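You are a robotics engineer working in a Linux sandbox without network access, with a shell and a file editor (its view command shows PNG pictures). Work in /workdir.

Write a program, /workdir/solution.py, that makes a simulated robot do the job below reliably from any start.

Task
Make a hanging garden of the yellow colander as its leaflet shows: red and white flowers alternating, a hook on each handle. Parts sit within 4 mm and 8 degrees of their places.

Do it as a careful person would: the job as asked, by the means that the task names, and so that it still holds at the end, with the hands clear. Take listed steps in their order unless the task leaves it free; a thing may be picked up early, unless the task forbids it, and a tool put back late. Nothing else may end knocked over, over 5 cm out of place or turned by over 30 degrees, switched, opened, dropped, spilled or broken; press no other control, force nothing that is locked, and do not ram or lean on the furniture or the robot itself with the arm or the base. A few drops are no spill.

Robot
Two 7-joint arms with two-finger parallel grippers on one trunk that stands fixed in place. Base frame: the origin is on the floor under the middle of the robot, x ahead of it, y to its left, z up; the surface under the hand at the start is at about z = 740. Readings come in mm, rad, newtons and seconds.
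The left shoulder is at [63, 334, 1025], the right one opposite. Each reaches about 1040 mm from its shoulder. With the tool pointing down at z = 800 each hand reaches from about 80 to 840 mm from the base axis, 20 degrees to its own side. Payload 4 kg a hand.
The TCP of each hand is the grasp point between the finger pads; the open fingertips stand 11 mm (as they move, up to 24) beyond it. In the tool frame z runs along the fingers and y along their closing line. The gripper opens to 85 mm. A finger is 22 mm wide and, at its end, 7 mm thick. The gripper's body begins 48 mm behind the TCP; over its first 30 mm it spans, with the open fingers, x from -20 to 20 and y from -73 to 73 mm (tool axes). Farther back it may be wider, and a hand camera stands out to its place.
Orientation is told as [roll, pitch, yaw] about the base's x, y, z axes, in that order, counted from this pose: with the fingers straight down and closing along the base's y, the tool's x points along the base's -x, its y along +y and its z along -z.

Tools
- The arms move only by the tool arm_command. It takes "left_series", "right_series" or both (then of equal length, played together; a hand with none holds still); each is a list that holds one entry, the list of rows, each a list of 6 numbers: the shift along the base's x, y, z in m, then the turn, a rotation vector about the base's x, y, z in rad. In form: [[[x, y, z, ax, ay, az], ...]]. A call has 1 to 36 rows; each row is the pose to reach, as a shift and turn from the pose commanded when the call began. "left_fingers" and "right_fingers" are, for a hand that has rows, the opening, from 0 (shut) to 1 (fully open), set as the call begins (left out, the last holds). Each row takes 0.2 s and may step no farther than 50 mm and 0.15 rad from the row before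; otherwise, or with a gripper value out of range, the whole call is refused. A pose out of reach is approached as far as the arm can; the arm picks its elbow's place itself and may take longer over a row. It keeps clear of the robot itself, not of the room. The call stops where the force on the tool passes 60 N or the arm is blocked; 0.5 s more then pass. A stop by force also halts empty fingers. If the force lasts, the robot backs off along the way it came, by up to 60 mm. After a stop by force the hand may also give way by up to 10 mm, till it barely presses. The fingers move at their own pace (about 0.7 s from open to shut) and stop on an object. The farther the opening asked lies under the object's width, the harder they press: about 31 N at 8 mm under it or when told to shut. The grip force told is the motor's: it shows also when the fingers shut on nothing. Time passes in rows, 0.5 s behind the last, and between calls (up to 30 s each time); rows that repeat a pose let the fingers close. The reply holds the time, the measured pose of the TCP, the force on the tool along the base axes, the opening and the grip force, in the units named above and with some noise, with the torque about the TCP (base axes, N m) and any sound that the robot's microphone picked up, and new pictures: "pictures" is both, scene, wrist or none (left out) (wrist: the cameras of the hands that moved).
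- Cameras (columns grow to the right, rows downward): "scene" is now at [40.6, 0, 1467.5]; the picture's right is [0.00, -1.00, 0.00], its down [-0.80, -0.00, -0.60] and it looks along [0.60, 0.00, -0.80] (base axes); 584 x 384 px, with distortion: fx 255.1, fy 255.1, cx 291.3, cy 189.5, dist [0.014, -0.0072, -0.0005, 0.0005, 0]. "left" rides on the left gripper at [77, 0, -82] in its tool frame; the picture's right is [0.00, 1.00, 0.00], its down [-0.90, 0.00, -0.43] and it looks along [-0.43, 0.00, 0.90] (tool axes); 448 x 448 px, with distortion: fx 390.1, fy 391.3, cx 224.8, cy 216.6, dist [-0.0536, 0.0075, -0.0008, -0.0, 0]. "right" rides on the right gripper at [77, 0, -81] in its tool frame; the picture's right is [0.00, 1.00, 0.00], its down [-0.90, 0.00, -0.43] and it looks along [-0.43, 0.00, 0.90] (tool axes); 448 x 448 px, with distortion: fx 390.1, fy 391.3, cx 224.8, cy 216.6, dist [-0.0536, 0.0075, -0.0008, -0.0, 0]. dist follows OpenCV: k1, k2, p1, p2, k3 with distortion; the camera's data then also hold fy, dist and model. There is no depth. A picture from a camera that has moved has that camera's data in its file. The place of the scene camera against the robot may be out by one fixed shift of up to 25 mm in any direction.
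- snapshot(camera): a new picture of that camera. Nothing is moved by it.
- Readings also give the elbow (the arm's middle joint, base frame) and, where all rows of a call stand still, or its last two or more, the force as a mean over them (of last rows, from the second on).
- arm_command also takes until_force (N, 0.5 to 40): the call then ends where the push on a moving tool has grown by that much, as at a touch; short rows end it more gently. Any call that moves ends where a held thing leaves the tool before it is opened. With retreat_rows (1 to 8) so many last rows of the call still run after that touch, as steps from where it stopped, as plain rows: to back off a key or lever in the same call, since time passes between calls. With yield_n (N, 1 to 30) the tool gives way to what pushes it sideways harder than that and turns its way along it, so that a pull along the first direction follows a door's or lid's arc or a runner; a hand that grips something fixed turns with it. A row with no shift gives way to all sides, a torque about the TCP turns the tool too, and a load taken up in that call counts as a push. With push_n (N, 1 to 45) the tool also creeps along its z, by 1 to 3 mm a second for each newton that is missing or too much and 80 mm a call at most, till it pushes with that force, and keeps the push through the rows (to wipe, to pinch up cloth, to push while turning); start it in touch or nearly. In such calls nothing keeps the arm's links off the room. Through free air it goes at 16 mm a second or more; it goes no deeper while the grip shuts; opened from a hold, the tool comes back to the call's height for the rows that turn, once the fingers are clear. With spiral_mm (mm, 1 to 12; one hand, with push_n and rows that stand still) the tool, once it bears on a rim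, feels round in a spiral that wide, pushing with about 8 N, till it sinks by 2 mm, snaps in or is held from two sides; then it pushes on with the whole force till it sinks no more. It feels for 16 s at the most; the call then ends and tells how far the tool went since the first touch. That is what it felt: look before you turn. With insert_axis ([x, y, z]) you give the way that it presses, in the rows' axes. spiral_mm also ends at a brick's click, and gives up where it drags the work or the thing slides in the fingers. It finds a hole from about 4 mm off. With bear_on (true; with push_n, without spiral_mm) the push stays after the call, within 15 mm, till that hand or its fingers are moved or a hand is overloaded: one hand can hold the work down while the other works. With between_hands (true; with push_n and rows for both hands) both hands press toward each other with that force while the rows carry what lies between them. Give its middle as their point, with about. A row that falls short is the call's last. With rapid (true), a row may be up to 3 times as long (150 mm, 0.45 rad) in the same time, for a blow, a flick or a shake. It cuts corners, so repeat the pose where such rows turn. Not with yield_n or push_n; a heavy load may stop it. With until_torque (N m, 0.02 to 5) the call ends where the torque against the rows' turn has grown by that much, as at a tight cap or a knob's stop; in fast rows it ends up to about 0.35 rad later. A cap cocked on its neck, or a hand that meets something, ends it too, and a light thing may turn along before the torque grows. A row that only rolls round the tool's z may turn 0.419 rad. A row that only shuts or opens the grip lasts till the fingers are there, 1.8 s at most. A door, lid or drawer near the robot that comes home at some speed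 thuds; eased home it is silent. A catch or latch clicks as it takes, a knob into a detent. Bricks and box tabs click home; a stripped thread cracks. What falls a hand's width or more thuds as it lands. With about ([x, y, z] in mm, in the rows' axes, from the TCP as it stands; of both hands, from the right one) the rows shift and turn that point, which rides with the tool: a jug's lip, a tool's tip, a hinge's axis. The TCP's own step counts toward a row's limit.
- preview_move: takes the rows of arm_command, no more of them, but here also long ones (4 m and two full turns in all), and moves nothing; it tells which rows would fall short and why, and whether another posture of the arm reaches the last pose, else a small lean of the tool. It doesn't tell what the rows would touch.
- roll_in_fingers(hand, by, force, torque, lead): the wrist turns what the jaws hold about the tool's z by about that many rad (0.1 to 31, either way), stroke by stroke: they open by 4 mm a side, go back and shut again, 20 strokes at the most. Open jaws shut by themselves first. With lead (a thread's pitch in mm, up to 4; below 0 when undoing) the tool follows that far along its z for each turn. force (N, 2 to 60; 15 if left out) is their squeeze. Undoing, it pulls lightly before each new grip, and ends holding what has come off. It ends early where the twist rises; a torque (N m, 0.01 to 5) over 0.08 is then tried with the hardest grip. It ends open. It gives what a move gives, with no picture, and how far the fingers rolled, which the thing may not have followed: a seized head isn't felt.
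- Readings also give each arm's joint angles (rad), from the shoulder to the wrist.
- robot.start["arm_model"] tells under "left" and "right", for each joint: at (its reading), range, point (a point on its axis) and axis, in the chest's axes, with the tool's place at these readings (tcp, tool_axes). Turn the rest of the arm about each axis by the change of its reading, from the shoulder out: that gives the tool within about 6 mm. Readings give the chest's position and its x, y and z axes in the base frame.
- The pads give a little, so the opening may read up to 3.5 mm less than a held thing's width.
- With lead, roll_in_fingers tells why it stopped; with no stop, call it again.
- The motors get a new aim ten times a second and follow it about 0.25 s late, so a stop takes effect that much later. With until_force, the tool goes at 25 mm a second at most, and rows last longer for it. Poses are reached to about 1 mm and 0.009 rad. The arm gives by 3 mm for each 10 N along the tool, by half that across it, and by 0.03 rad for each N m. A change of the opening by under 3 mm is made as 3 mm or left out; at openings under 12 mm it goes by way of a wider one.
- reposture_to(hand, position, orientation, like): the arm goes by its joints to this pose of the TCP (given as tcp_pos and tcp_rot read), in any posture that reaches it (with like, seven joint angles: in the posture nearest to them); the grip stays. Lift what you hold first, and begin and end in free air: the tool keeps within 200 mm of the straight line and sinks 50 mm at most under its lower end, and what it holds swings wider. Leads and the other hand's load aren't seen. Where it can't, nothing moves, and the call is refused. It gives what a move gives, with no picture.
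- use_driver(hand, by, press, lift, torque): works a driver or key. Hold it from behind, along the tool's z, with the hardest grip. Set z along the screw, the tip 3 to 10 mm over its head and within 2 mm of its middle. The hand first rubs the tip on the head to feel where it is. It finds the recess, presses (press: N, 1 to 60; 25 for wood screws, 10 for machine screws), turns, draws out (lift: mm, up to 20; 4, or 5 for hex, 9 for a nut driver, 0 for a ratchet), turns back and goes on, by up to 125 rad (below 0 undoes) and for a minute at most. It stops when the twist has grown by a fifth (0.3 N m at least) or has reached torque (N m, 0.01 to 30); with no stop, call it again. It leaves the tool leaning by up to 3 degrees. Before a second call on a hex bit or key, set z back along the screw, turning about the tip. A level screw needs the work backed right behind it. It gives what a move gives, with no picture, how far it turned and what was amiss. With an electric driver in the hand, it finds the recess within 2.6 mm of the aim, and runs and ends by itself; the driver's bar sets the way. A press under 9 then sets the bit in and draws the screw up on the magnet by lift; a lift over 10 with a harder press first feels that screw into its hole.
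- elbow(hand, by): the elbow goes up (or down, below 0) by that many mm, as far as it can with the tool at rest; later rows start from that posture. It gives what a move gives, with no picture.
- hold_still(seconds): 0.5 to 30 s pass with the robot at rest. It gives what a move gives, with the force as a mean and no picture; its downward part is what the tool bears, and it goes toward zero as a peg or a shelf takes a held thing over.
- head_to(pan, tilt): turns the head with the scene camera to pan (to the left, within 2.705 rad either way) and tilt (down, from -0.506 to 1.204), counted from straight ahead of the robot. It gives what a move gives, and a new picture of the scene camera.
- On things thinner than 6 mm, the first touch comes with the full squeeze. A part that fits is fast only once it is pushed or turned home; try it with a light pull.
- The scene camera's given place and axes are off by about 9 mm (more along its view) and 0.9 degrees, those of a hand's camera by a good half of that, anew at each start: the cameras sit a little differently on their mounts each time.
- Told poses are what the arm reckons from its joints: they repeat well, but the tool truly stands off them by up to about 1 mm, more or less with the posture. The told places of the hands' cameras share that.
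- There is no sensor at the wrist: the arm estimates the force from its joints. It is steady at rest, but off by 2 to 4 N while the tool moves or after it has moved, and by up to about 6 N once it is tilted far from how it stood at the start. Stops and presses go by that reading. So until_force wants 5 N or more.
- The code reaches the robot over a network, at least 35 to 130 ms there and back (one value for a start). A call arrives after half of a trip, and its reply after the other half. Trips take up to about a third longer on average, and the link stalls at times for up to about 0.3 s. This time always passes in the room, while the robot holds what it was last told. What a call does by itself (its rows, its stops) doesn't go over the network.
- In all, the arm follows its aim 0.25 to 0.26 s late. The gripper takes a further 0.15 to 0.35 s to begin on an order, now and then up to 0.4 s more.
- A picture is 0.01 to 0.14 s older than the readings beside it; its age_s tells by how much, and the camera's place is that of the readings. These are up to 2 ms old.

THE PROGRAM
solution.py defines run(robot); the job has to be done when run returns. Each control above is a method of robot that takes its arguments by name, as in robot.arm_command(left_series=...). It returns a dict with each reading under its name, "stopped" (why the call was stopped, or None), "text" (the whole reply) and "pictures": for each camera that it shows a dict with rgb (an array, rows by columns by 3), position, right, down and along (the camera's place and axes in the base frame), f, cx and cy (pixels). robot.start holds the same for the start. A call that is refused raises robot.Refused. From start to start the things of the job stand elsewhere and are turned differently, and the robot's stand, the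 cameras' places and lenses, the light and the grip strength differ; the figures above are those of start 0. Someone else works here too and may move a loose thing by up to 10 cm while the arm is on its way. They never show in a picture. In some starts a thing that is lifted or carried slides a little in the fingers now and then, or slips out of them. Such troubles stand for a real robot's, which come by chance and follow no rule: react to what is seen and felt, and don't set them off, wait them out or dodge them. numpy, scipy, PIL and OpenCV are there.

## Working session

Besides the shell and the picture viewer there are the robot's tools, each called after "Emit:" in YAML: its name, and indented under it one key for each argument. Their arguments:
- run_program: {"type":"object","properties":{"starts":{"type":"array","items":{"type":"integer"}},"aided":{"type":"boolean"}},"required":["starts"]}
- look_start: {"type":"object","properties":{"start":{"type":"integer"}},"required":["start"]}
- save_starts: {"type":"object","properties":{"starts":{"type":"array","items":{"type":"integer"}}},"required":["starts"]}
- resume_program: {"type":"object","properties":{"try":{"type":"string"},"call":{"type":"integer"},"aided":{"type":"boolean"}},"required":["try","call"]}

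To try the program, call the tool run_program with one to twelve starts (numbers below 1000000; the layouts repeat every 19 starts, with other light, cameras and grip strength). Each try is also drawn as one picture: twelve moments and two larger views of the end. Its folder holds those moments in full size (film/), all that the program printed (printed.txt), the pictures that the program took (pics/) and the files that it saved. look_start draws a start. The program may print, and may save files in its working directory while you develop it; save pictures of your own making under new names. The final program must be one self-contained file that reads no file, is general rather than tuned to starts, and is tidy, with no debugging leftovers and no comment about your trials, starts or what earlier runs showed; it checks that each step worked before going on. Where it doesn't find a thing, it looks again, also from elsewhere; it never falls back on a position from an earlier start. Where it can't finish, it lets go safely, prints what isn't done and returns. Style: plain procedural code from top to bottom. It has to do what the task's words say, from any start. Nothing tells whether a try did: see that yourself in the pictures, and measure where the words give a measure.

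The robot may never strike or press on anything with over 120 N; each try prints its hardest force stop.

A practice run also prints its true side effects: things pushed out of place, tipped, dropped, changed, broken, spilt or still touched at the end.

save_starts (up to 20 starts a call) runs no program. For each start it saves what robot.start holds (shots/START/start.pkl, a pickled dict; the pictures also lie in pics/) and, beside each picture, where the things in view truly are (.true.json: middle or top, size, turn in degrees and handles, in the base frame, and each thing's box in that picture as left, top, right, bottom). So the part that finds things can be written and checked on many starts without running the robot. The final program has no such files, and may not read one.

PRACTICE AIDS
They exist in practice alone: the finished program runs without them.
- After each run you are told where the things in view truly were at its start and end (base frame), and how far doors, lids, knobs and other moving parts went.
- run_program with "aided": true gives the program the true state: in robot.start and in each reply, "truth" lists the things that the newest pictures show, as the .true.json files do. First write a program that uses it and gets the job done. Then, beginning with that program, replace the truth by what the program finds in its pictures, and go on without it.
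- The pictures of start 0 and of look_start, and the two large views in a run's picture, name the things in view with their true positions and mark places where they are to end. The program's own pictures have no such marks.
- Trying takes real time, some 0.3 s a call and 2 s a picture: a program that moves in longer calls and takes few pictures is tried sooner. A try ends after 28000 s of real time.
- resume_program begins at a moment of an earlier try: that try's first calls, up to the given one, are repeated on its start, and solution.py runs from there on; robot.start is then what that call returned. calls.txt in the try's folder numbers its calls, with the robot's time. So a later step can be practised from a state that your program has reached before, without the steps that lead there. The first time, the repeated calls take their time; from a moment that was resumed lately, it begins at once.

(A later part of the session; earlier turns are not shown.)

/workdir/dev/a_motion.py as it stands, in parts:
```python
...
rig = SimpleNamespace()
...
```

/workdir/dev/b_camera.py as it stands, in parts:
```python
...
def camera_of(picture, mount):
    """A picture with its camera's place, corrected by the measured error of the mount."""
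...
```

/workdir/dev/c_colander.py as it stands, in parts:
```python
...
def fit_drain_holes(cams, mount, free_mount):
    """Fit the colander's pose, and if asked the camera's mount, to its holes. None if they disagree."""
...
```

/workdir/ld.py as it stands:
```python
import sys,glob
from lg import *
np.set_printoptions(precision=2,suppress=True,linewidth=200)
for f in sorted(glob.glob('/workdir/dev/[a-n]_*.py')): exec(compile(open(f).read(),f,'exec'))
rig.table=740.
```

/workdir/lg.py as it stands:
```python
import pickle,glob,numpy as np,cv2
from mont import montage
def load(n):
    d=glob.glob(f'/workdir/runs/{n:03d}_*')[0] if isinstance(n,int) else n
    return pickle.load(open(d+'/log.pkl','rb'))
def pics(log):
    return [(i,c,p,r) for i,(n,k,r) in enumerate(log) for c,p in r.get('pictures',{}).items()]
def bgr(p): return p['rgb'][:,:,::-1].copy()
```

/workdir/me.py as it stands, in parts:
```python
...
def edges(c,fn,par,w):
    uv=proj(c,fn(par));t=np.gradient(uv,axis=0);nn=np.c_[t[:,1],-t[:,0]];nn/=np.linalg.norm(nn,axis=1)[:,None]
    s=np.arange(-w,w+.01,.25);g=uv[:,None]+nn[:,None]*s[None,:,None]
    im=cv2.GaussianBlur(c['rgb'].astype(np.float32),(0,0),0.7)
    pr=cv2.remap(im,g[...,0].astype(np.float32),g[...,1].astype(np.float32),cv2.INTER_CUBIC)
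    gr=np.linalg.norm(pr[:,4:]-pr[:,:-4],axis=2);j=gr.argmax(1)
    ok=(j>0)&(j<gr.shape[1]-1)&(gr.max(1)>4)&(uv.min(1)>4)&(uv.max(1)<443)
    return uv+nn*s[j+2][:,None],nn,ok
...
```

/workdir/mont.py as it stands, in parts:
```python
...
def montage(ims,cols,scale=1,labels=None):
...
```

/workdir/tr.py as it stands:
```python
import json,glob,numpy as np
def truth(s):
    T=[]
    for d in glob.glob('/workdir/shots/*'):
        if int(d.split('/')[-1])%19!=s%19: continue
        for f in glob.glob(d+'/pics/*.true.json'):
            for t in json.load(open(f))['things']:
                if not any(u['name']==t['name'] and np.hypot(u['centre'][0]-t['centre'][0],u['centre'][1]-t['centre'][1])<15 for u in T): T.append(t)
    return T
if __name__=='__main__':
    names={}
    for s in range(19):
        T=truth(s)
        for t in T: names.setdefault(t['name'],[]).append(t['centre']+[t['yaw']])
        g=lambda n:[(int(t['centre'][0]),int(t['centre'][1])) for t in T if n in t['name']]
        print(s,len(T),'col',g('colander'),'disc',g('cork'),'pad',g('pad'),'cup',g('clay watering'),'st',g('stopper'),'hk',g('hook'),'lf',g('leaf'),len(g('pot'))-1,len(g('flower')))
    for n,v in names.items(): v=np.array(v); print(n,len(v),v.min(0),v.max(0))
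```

```bash
cd /workdir; python - <<'E'
from ld import *
D={}
for d in sorted(glob.glob('runs/011_*')+glob.glob('runs/013_*')):
    log=load(d); s=int(d.split('start')[1]); D[s]={}
    for h in ('right','left'):
        P=[p for i,c,p,r in pics(log)[4:] if c==h]
        if len(P)<6: continue
        f=fit_drain_holes([camera_of(p,np.zeros(6)) for p in P[:6]],np.zeros(6),True)
        D[s][h]=dict(P=P,mount=f[2],col=f[0],yaw=f[1])
pickle.dump(D,open('cache.pkl','wb'))
ims=[bgr(p) for h in ('right','left') for p in D[105][h]['P'][6:]]
ims+=[bgr(D[s]['left']['P'][-1]) for s in (95,99,104,130,112,113,134)]
cv2.imwrite('v/sv.png',montage(ims,6,0.75))
E
```

```text
(no output)
```

View /workdir/v/sv.png

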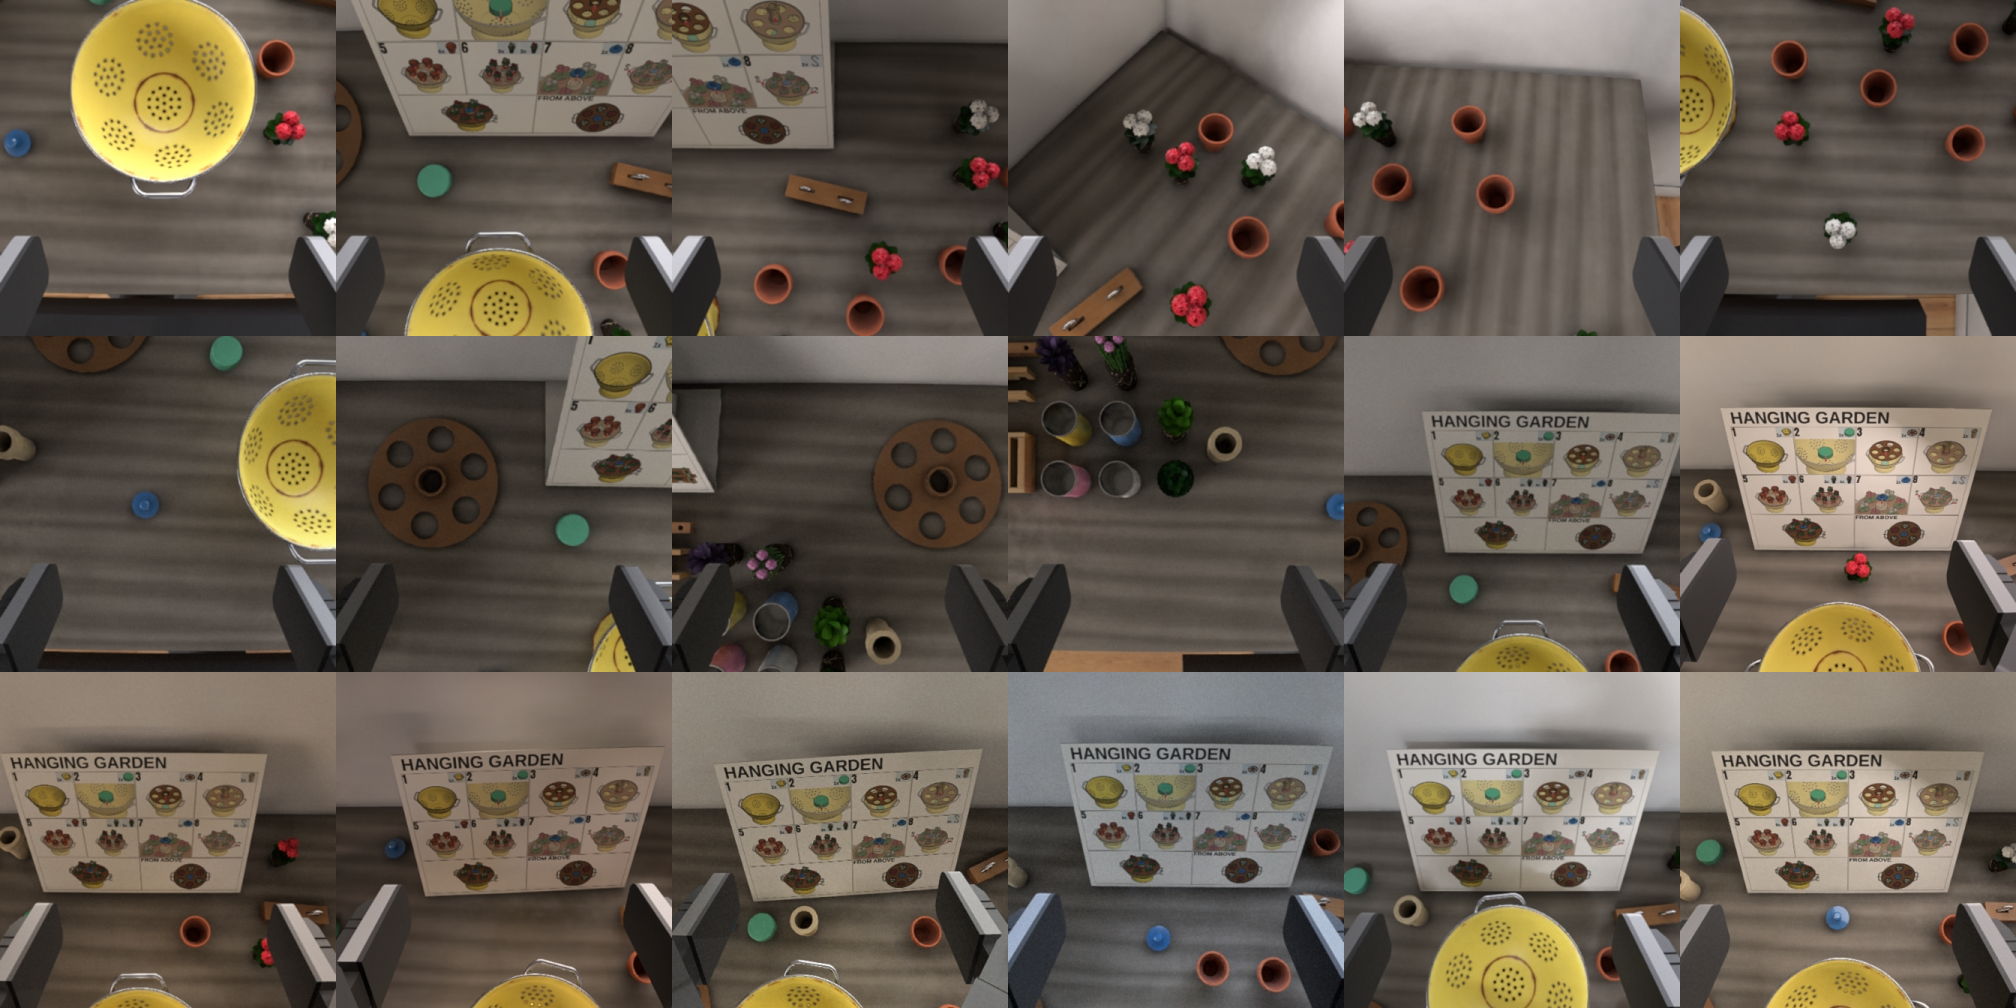

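```bash
cd /workdir/dev; cat > b_camera.py <<'E'


# ---------------------------------------------------------------- cameras

def camera_of(picture, mount):
    """A picture with its camera's place, corrected by the measured error of the mount."""
    axes = Rotation.from_matrix(np.array([picture["right"], picture["down"], picture["along"]]).T).as_matrix()
    lens = np.array([[picture["f"], 0, picture["cx"]], [0, picture["fy"], picture["cy"]], [0, 0, 1.0]])
    return SimpleNamespace(at=picture["position"] + axes @ mount[:3], lens=lens, picture=picture,
                           axes=axes @ Rotation.from_rotvec(mount[3:]).as_matrix(),
                           dist=np.array(picture["dist"], float), rgb=picture["rgb"])


def snapshot(hand):
    return develop(rig.robot.snapshot(camera=hand)["pictures"][hand], hand)


def develop(picture, hand):
    """A hand camera's picture with its brightness, its tint against the table's grey, and its edges."""
    cam = camera_of(picture, rig.mount[hand])
    smooth = cv2.GaussianBlur(cam.rgb.astype(np.float32), (0, 0), 1.0) + 8
    cam.bright = smooth.mean(2)
    cam.tint = (np.log(smooth[..., [0, 2]] / smooth[..., [1]]) - rig.grey[hand]).astype(np.float32)
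    dx, dy = (cv2.Sobel(np.sqrt(smooth), -1, *order) * 100 for order in ((1, 0), (0, 1)))
    on_edge = cv2.Canny(dx.astype(np.int16), dy.astype(np.int16), 70, 130, L2gradient=True) > 0
    doubled = on_edge * np.exp(1j * np.angle(((dx + 1j * dy) ** 2).sum(2)))
    cam.edges = np.dstack([doubled.real, doubled.imag]).astype(np.float32)
    return cam


def project(cam, points):
    local = (np.asarray(points, float) - cam.at) @ cam.axes
    x, y = np.moveaxis(np.clip(local[..., :2] / np.maximum(local[..., 2:], 1.0), -1.6, 1.6), -1, 0)
    k1, k2, p1, p2, k3 = cam.dist
    r2 = x * x + y * y
    gain = 1 + r2 * (k1 + r2 * (k2 + r2 * k3))
    bent = np.stack([x * gain + 2 * p1 * x * y + p2 * (r2 + 2 * x * x),
                     y * gain + 2 * p2 * x * y + p1 * (r2 + 2 * y * y)], -1)
    return bent * np.diag(cam.lens)[:2] + cam.lens[:2, 2]


def unproject(cam, pixels, height):
    """Where the rays of pixels reach a height."""
    flat = cv2.undistortPoints(np.asarray(pixels, float).reshape(-1, 1, 2), cam.lens, cam.dist).reshape(-1, 2)
    rays = np.c_[flat, np.ones(len(flat))] @ cam.axes.T
    return cam.at + rays * ((height - cam.at[2]) / np.minimum(rays[:, 2], -0.05))[:, None]


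def sample(image, pixels):
    count = pixels.size // 2
    grid = np.resize(pixels.astype(np.float32), (count // 1024 + 1, 1024, 2))
    values = cv2.remap(image.astype(np.float32), grid, None, cv2.INTER_LINEAR, borderMode=cv2.BORDER_CONSTANT)
    return values.reshape(grid.size // 2, -1)[:count].reshape(pixels.shape[:-1] + image.shape[2:])


def blobs(mask, least=1):
    """Masks of the connected parts of a mask, the largest first."""
    count, labels, stats, _ = cv2.connectedComponentsWithStats(mask.astype(np.uint8))
    order = sorted(range(1, count), key=lambda i: -stats[i, 4])
    return [labels == i for i in order if stats[i, 4] >= least]


def middle_of(mask):
    return np.argwhere(mask).mean(0)[::-1]


def ring(radius, height, centre=(0.0, 0.0), count=24):
    angles = np.arange(count) * 2 * np.pi / count
    return np.c_[centre[0] + radius * np.cos(angles), centre[1] + radius * np.sin(angles), np.full(count, height)]


def lines(corners, count=12):
    return np.array([np.linspace(a, b, count + 2)[1:-1] for a, b in zip(corners, corners[1:])])


def lattice(*ranges):
    return np.stack(np.meshgrid(*ranges, indexing="ij"), -1).reshape(-1, len(ranges))


def posed(curves, places, turns):
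    """Copies of some curves at several places, each turned by its rotation vector."""
    turned = curves.reshape(-1, 3) @ Rotation.from_rotvec(turns).as_matrix().transpose(0, 2, 1)
    return (turned + places[:, None]).reshape((-1,) + curves.shape)


def agreement(cam, curves, slack):
    """For each set of curves, the share that runs along edges of the picture, give or take some mm."""
    pixels = project(cam, curves)
    blur = max(0.8, slack * cam.lens[0, 0] / np.linalg.norm(curves.reshape(-1, 3).mean(0) - cam.at))
    field = cv2.GaussianBlur(cam.edges, (0, 0), blur) * blur * 2.3
    field /= np.maximum(1, np.linalg.norm(field, axis=2, keepdims=True))
    dx, dy = np.moveaxis(np.gradient(pixels, axis=-2), -1, 0)
    seen = sample(field, pixels)
    return ((seen[..., 0] * (dy * dy - dx * dx) - seen[..., 1] * 2 * dx * dy) / (dx * dx + dy * dy + 1e-9)).mean((-1, -2))


def fit_edges(cams, curves_at, start, steps, slack):
    """Search ever finer grids of parameters for the curves that lie best on the pictures' edges."""
    best, offsets = np.array(start, float), lattice(*[np.arange(-2, 3)] * len(start)) * steps
    while True:
        scores = np.mean([agreement(cam, curves_at(best + offsets), max(slack, 0.45)) for cam in cams], 0)
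        best = best + offsets[scores.argmax()]
        if slack < 0.15:
            return best, scores.max()
        offsets, slack = offsets * 0.55, slack * 0.55
E
cd ..; cat >> ld.py <<'E'
rig.mount={};rig.grey={}
def grey_of(P):
    im=np.vstack([p['rgb'][:290:4,::4].reshape(-1,3) for p in P]).astype(float)+8
    uv=np.log(im[:,[0,2]]/im[:,[1]]); return np.median(uv[(np.abs(uv).max(1)<0.35)&(im.max(1)<230)],0)
_D=None
def cams_of(s,h):
    global _D
    if _D is None: _D=pickle.load(open('/workdir/cache.pkl','rb'))
    if h not in _D[s]: return []
    d=_D[s][h]; rig.mount[h]=d['mount']; rig.grey[h]=grey_of(d['P'][:6])
    return [develop(p,h) for p in d['P']]
STARTS=[95,96,97,98,99,100,101,102,103,104,105,106,107,108,109,110,130,112,113,134]
def draw(im,cam,curves,col=(0,255,255),k=1):
    for q in project(cam,curves).reshape(-1,2): cv2.circle(im,tuple(int(round((v+.5)*k-.5)) for v in q),1,col,-1)
def big(cam,k=1): return cv2.resize(cam.rgb[:,:,::-1].copy(),None,fx=k,fy=k,interpolation=cv2.INTER_CUBIC)
E
python - <<'E'
from ld import *
ims=[]
for s,h,i in ((105,'right',9),(105,'left',9),(112,'left',10),(104,'left',8),(130,'right',0),(99,'right',8)):
    c=cams_of(s,h)[i]; im=big(c); im[np.linalg.norm(c.edges,axis=2)>0]=(0,255,255); ims.append(im)
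cv2.imwrite('v/sv.png',montage(ims,3,1.3))
import json
for f in glob.glob('shots/*/pics/*.true.json'):
    for t in json.load(open(f))['things']:
        if 'leaflet' in t['name'] or 'block' in t['name'] : print(f,t)
E
grep -h -o "colander leaflet[^;]*" runs/*/printed.txt | head
```

```text
(no output)
```

View /workdir/v/sv.png

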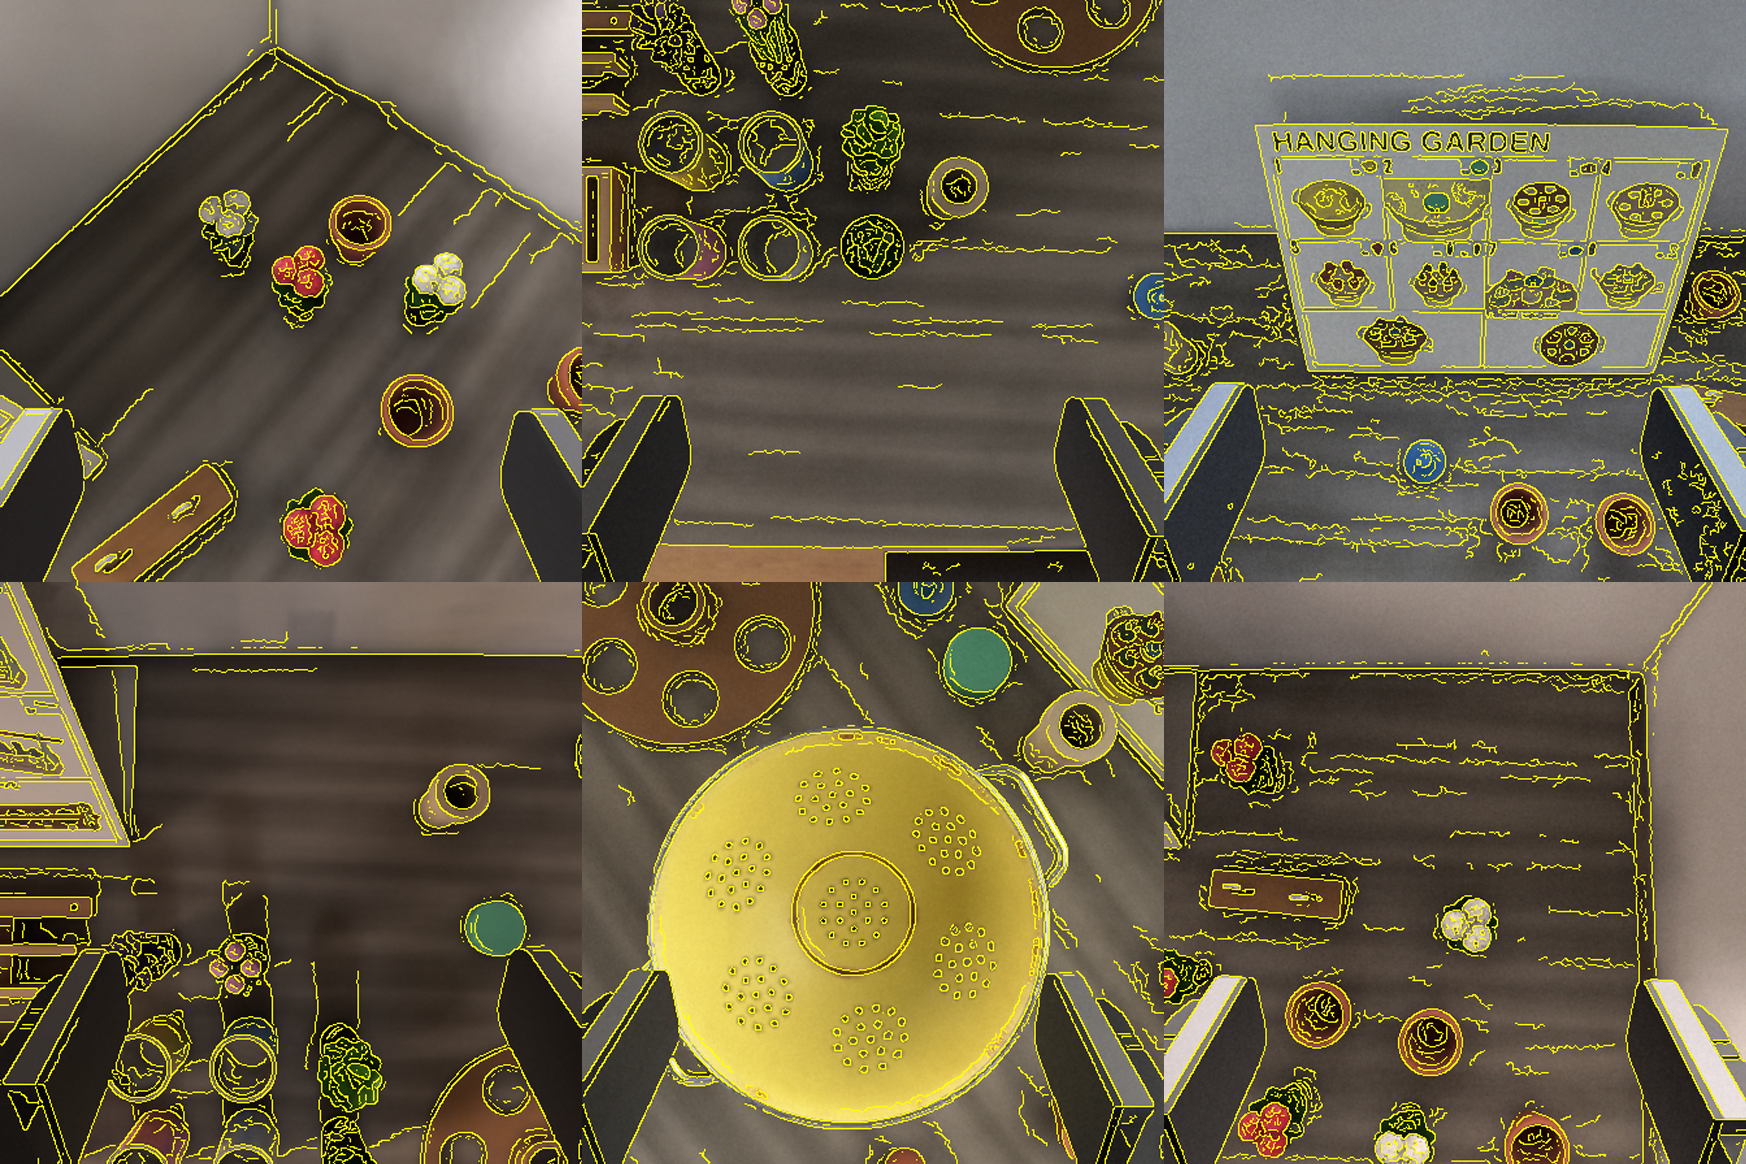

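```bash
cd /workdir; python - <<'E'
s=open('dev/b_camera.py').read()
s=s.replace('''70, 130, L2gradient=True) > 0
    doubled = on_edge * np.exp(''','''110, 170, L2gradient=True) > 0
    doubled = on_edge * np.minimum(np.hypot(dx, dy).max(2) / 300, 1) * np.exp(''')
open('dev/b_camera.py','w').write(s)
E
python - <<'E'
from ld import *
from scipy.optimize import minimize
def outline(w,d,z0,z1): return lines(np.array([[-d,-w,z0],[-d,w,z0],[d,w,z1],[d,-w,z1],[-d,-w,z0]]))
for s,x0 in ((134,(896,16,0)),(130,(877,173,0.07)),(95,(894,-5,0))):
    cams=cams_of(s,'left')[7:]+cams_of(s,'right')[7:9]
    def cost(p,sl): return -np.mean([agreement(c,posed(outline(*p[3:]),np.array([[p[0],p[1],740]]),np.array([[0,0,p[2]/300]])),sl)[0] for c in cams])
    p=np.array([x0[0],x0[1],x0[2]*300,215,97,3,266.])
    for sl in (8,4,2,1):
        r=minimize(cost,p,args=(sl,),method='Nelder-Mead',options=dict(initial_simplex=np.vstack([p,p+np.eye(7)*sl*1.5]),maxfev=400));p=r.x
    print(s,p,r.fun,cost(p,1),agreement(cams[3],posed(outline(*p[3:]),np.array([[p[0],p[1],740]]),np.array([[0,0,p[2]/300]])),1))
from tr import truth
R={}
for s in STARTS:
    cams=cams_of(s,'left')[6:]+cams_of(s,'right')[6:]
    for t in truth(s):
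        n=t['name']; sp={'little clay pot':(24.3,54),'clay watering cup':(20.5,80),'round drain pad':(18,20),'blue cup stopper':(17,11),'cork pot disc':(42,6.5),'red flower plug':(11,88),'white flower plug':(11,88)}.get(n)
        if not sp: continue
        for c in cams:
            px=project(c,ring(sp[0],740+sp[1],t['centre'][:2]))
            if px.min()<5 or px.max()>440 or (px[:,1].max()>280 and (px[:,0].min()<110 or px[:,0].max()>350)): continue
            tb=np.median(sample(c.bright,project(c,ring(sp[0]+30,740+sp[1],t['centre'][:2]))))
            b=np.median(sample(c.bright,px))
            R.setdefault(n,[]).append([*np.median(sample(c.tint,px),0),b,b/tb])
for n,v in R.items(): v=np.array(v); print(n,len(v),*[np.percentile(v[:,k],[1,10,50,90,99]) for k in range(4)])
E
```

```text
134 [879.    15.79  -0.37 209.85  82.21   4.67 289.11] -0.2115247307083045 -0.2115247307083045 [0.49]
130 [853.57 168.66  25.06 207.56  73.68  11.25 270.8 ] -0.21812910603787983 -0.21812910603787983 [0.59]
95 [872.19  -2.14   2.21 207.66  74.31  -0.24 266.28] -0.2226980174852128 -0.2226980174852128 [0.59]
blue cup stopper 46 [-0.6  -0.54 -0.45 -0.35 -0.26] [0.3  0.37 0.42 0.46 0.48] [ 54.87  64.71  84.41 128.86 156.85] [0.95 0.99 1.05 1.17 2.05]
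cork pot disc 28 [0.23 0.24 0.25 0.26 0.27] [-0.29 -0.25 -0.24 -0.22 -0.21] [51.92 61.7  77.4  90.48 92.86] [0.93 0.94 1.02 1.07 1.14]
clay watering cup 36 [0.02 0.02 0.04 0.06 0.08] [-0.16 -0.14 -0.11 -0.08 -0.07] [ 92.04 106.33 128.78 200.32 218.06] [1.38 1.69 1.9  2.08 2.4 ]
round drain pad 39 [-0.64 -0.62 -0.61 -0.59 -0.57] [-0.15 -0.13 -0.1  -0.08 -0.08] [ 75.01  86.18 101.83 127.32 140.  ] [1.35 1.4  1.47 1.66 1.82]
white flower plug 66 [-0.1  -0.07 -0.05 -0.04 -0.03] [0.03 0.04 0.06 0.08 0.12] [121.09 146.18 186.97 223.48 253.14] [1.67 1.86 2.18 2.75 3.47]
red flower plug 118 [0.84 1.08 1.13 1.17 1.2 ] [0.18 0.24 0.26 0.28 0.3 ] [ 58.7   69.04  96.26 119.69 127.76] [0.92 0.96 1.11 1.41 1.76]
little clay pot 198 [0.43 0.45 0.47 0.49 0.51] [-0.22 -0.2  -0.18 -0.16 -0.12] [ 57.92  74.19  99.61 121.21 142.11] [0.8  0.93 1.04 1.27 1.57]
```

```bash
cd /workdir; python - <<'E'
from ld import *
c=cams_of(134,'left')[10]; cv2.imwrite('v/sv.png',montage([big(c,2),big(cams_of(104,'left')[8],2)],2,1))
E
```

```text
(no output)
```

View /workdir/v/sv.png

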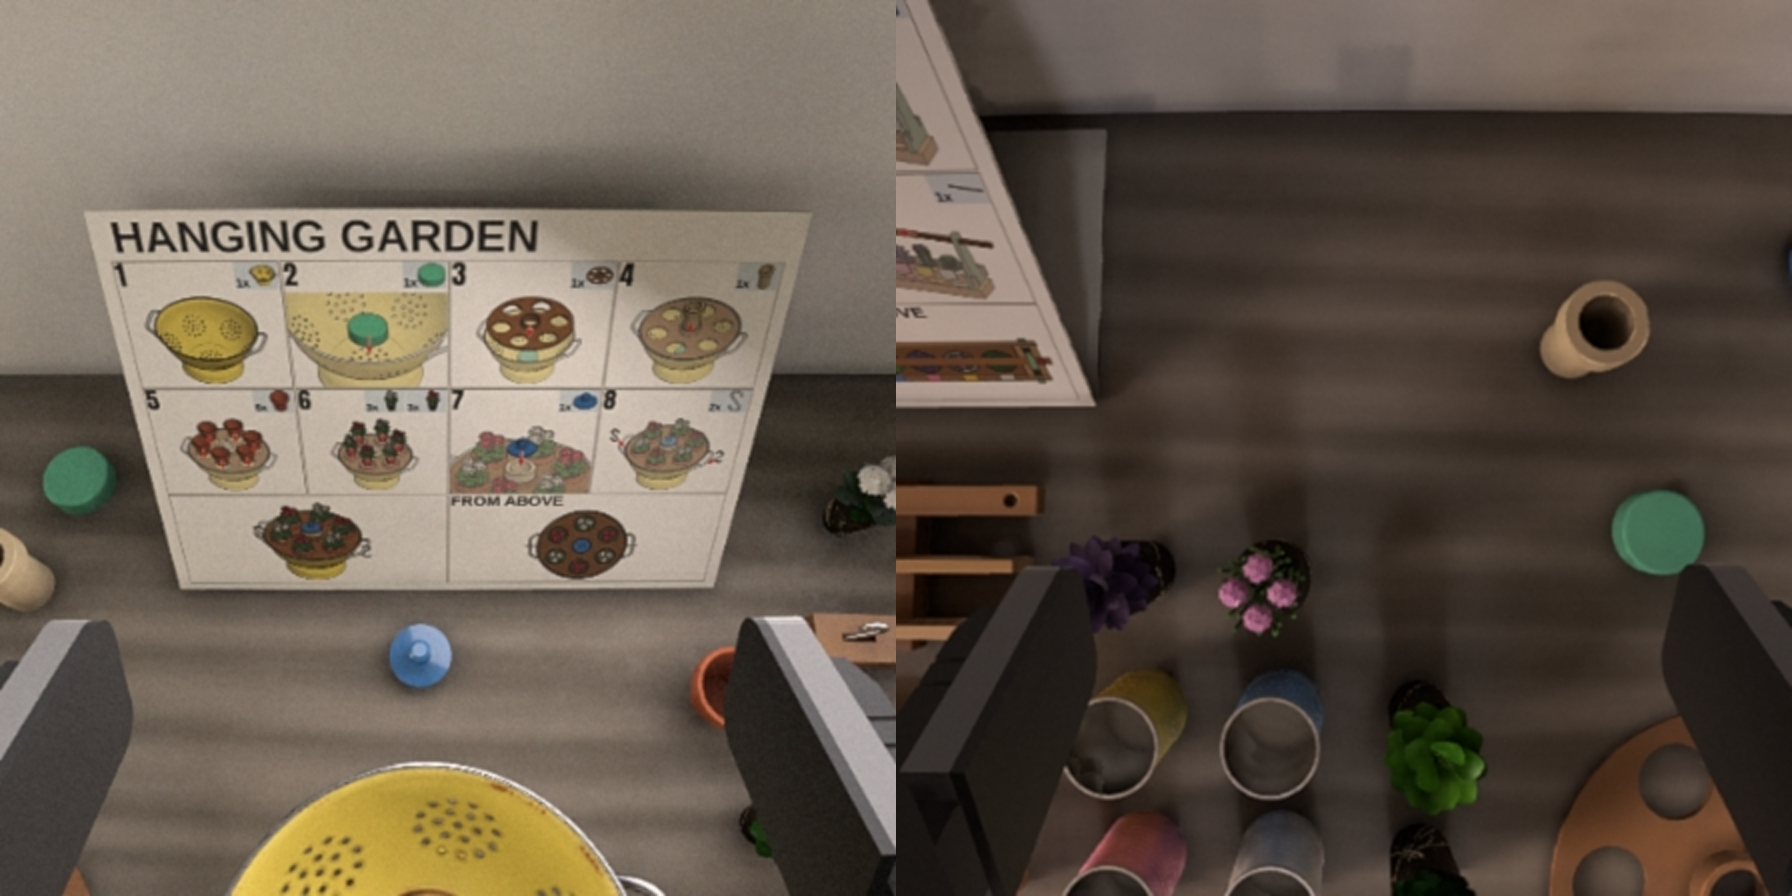

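```bash
cd /workdir; python - <<'E'
from ld import *
c=cams_of(134,'left')[10]
k=lambda *p:(np.array(p)+.5)/2-.5
print(unproject(c,k((180,588),(715,587)),742)); print(unproject(c,k((85,212),(811,213)),1006))
# plane
A=unproject(c,k((180,588),(715,587)),742).mean(0);B=unproject(c,k((85,212),(811,213)),1006).mean(0)
n=np.cross(B-A,[0,1,0])
for p in [(110,262),(786,262),(141,389),(754,389),(166,494),(727,494),(448,262),(448,581),(281,262),(617,262)]:
    r=unproject(c,k(p),740)[0]-c.at; print(p,c.at+r*((A-c.at)@n)/(r@n))
E
```

```text
[[ 799.15  228.42  742.  ]
 [ 797.28 -196.08  742.  ]]
[[ 946.61  223.92 1006.  ]
 [ 944.89 -192.64 1006.  ]]
(110, 262) [931.28 216.32 980.1 ]
(786, 262) [ 930.78 -185.49  979.21]
(141, 389) [888.42 217.19 903.4 ]
(754, 389) [ 887.52 -185.74  901.79]
(166, 494) [845.4  218.99 826.44]
(727, 494) [ 844.1  -186.06  824.11]
(448, 262) [930.54  16.33 978.79]
(448, 581) [802.29  16.28 749.29]
(281, 262) [930.78 114.72 979.22]
(617, 262) [930.54 -83.69 978.78]
```

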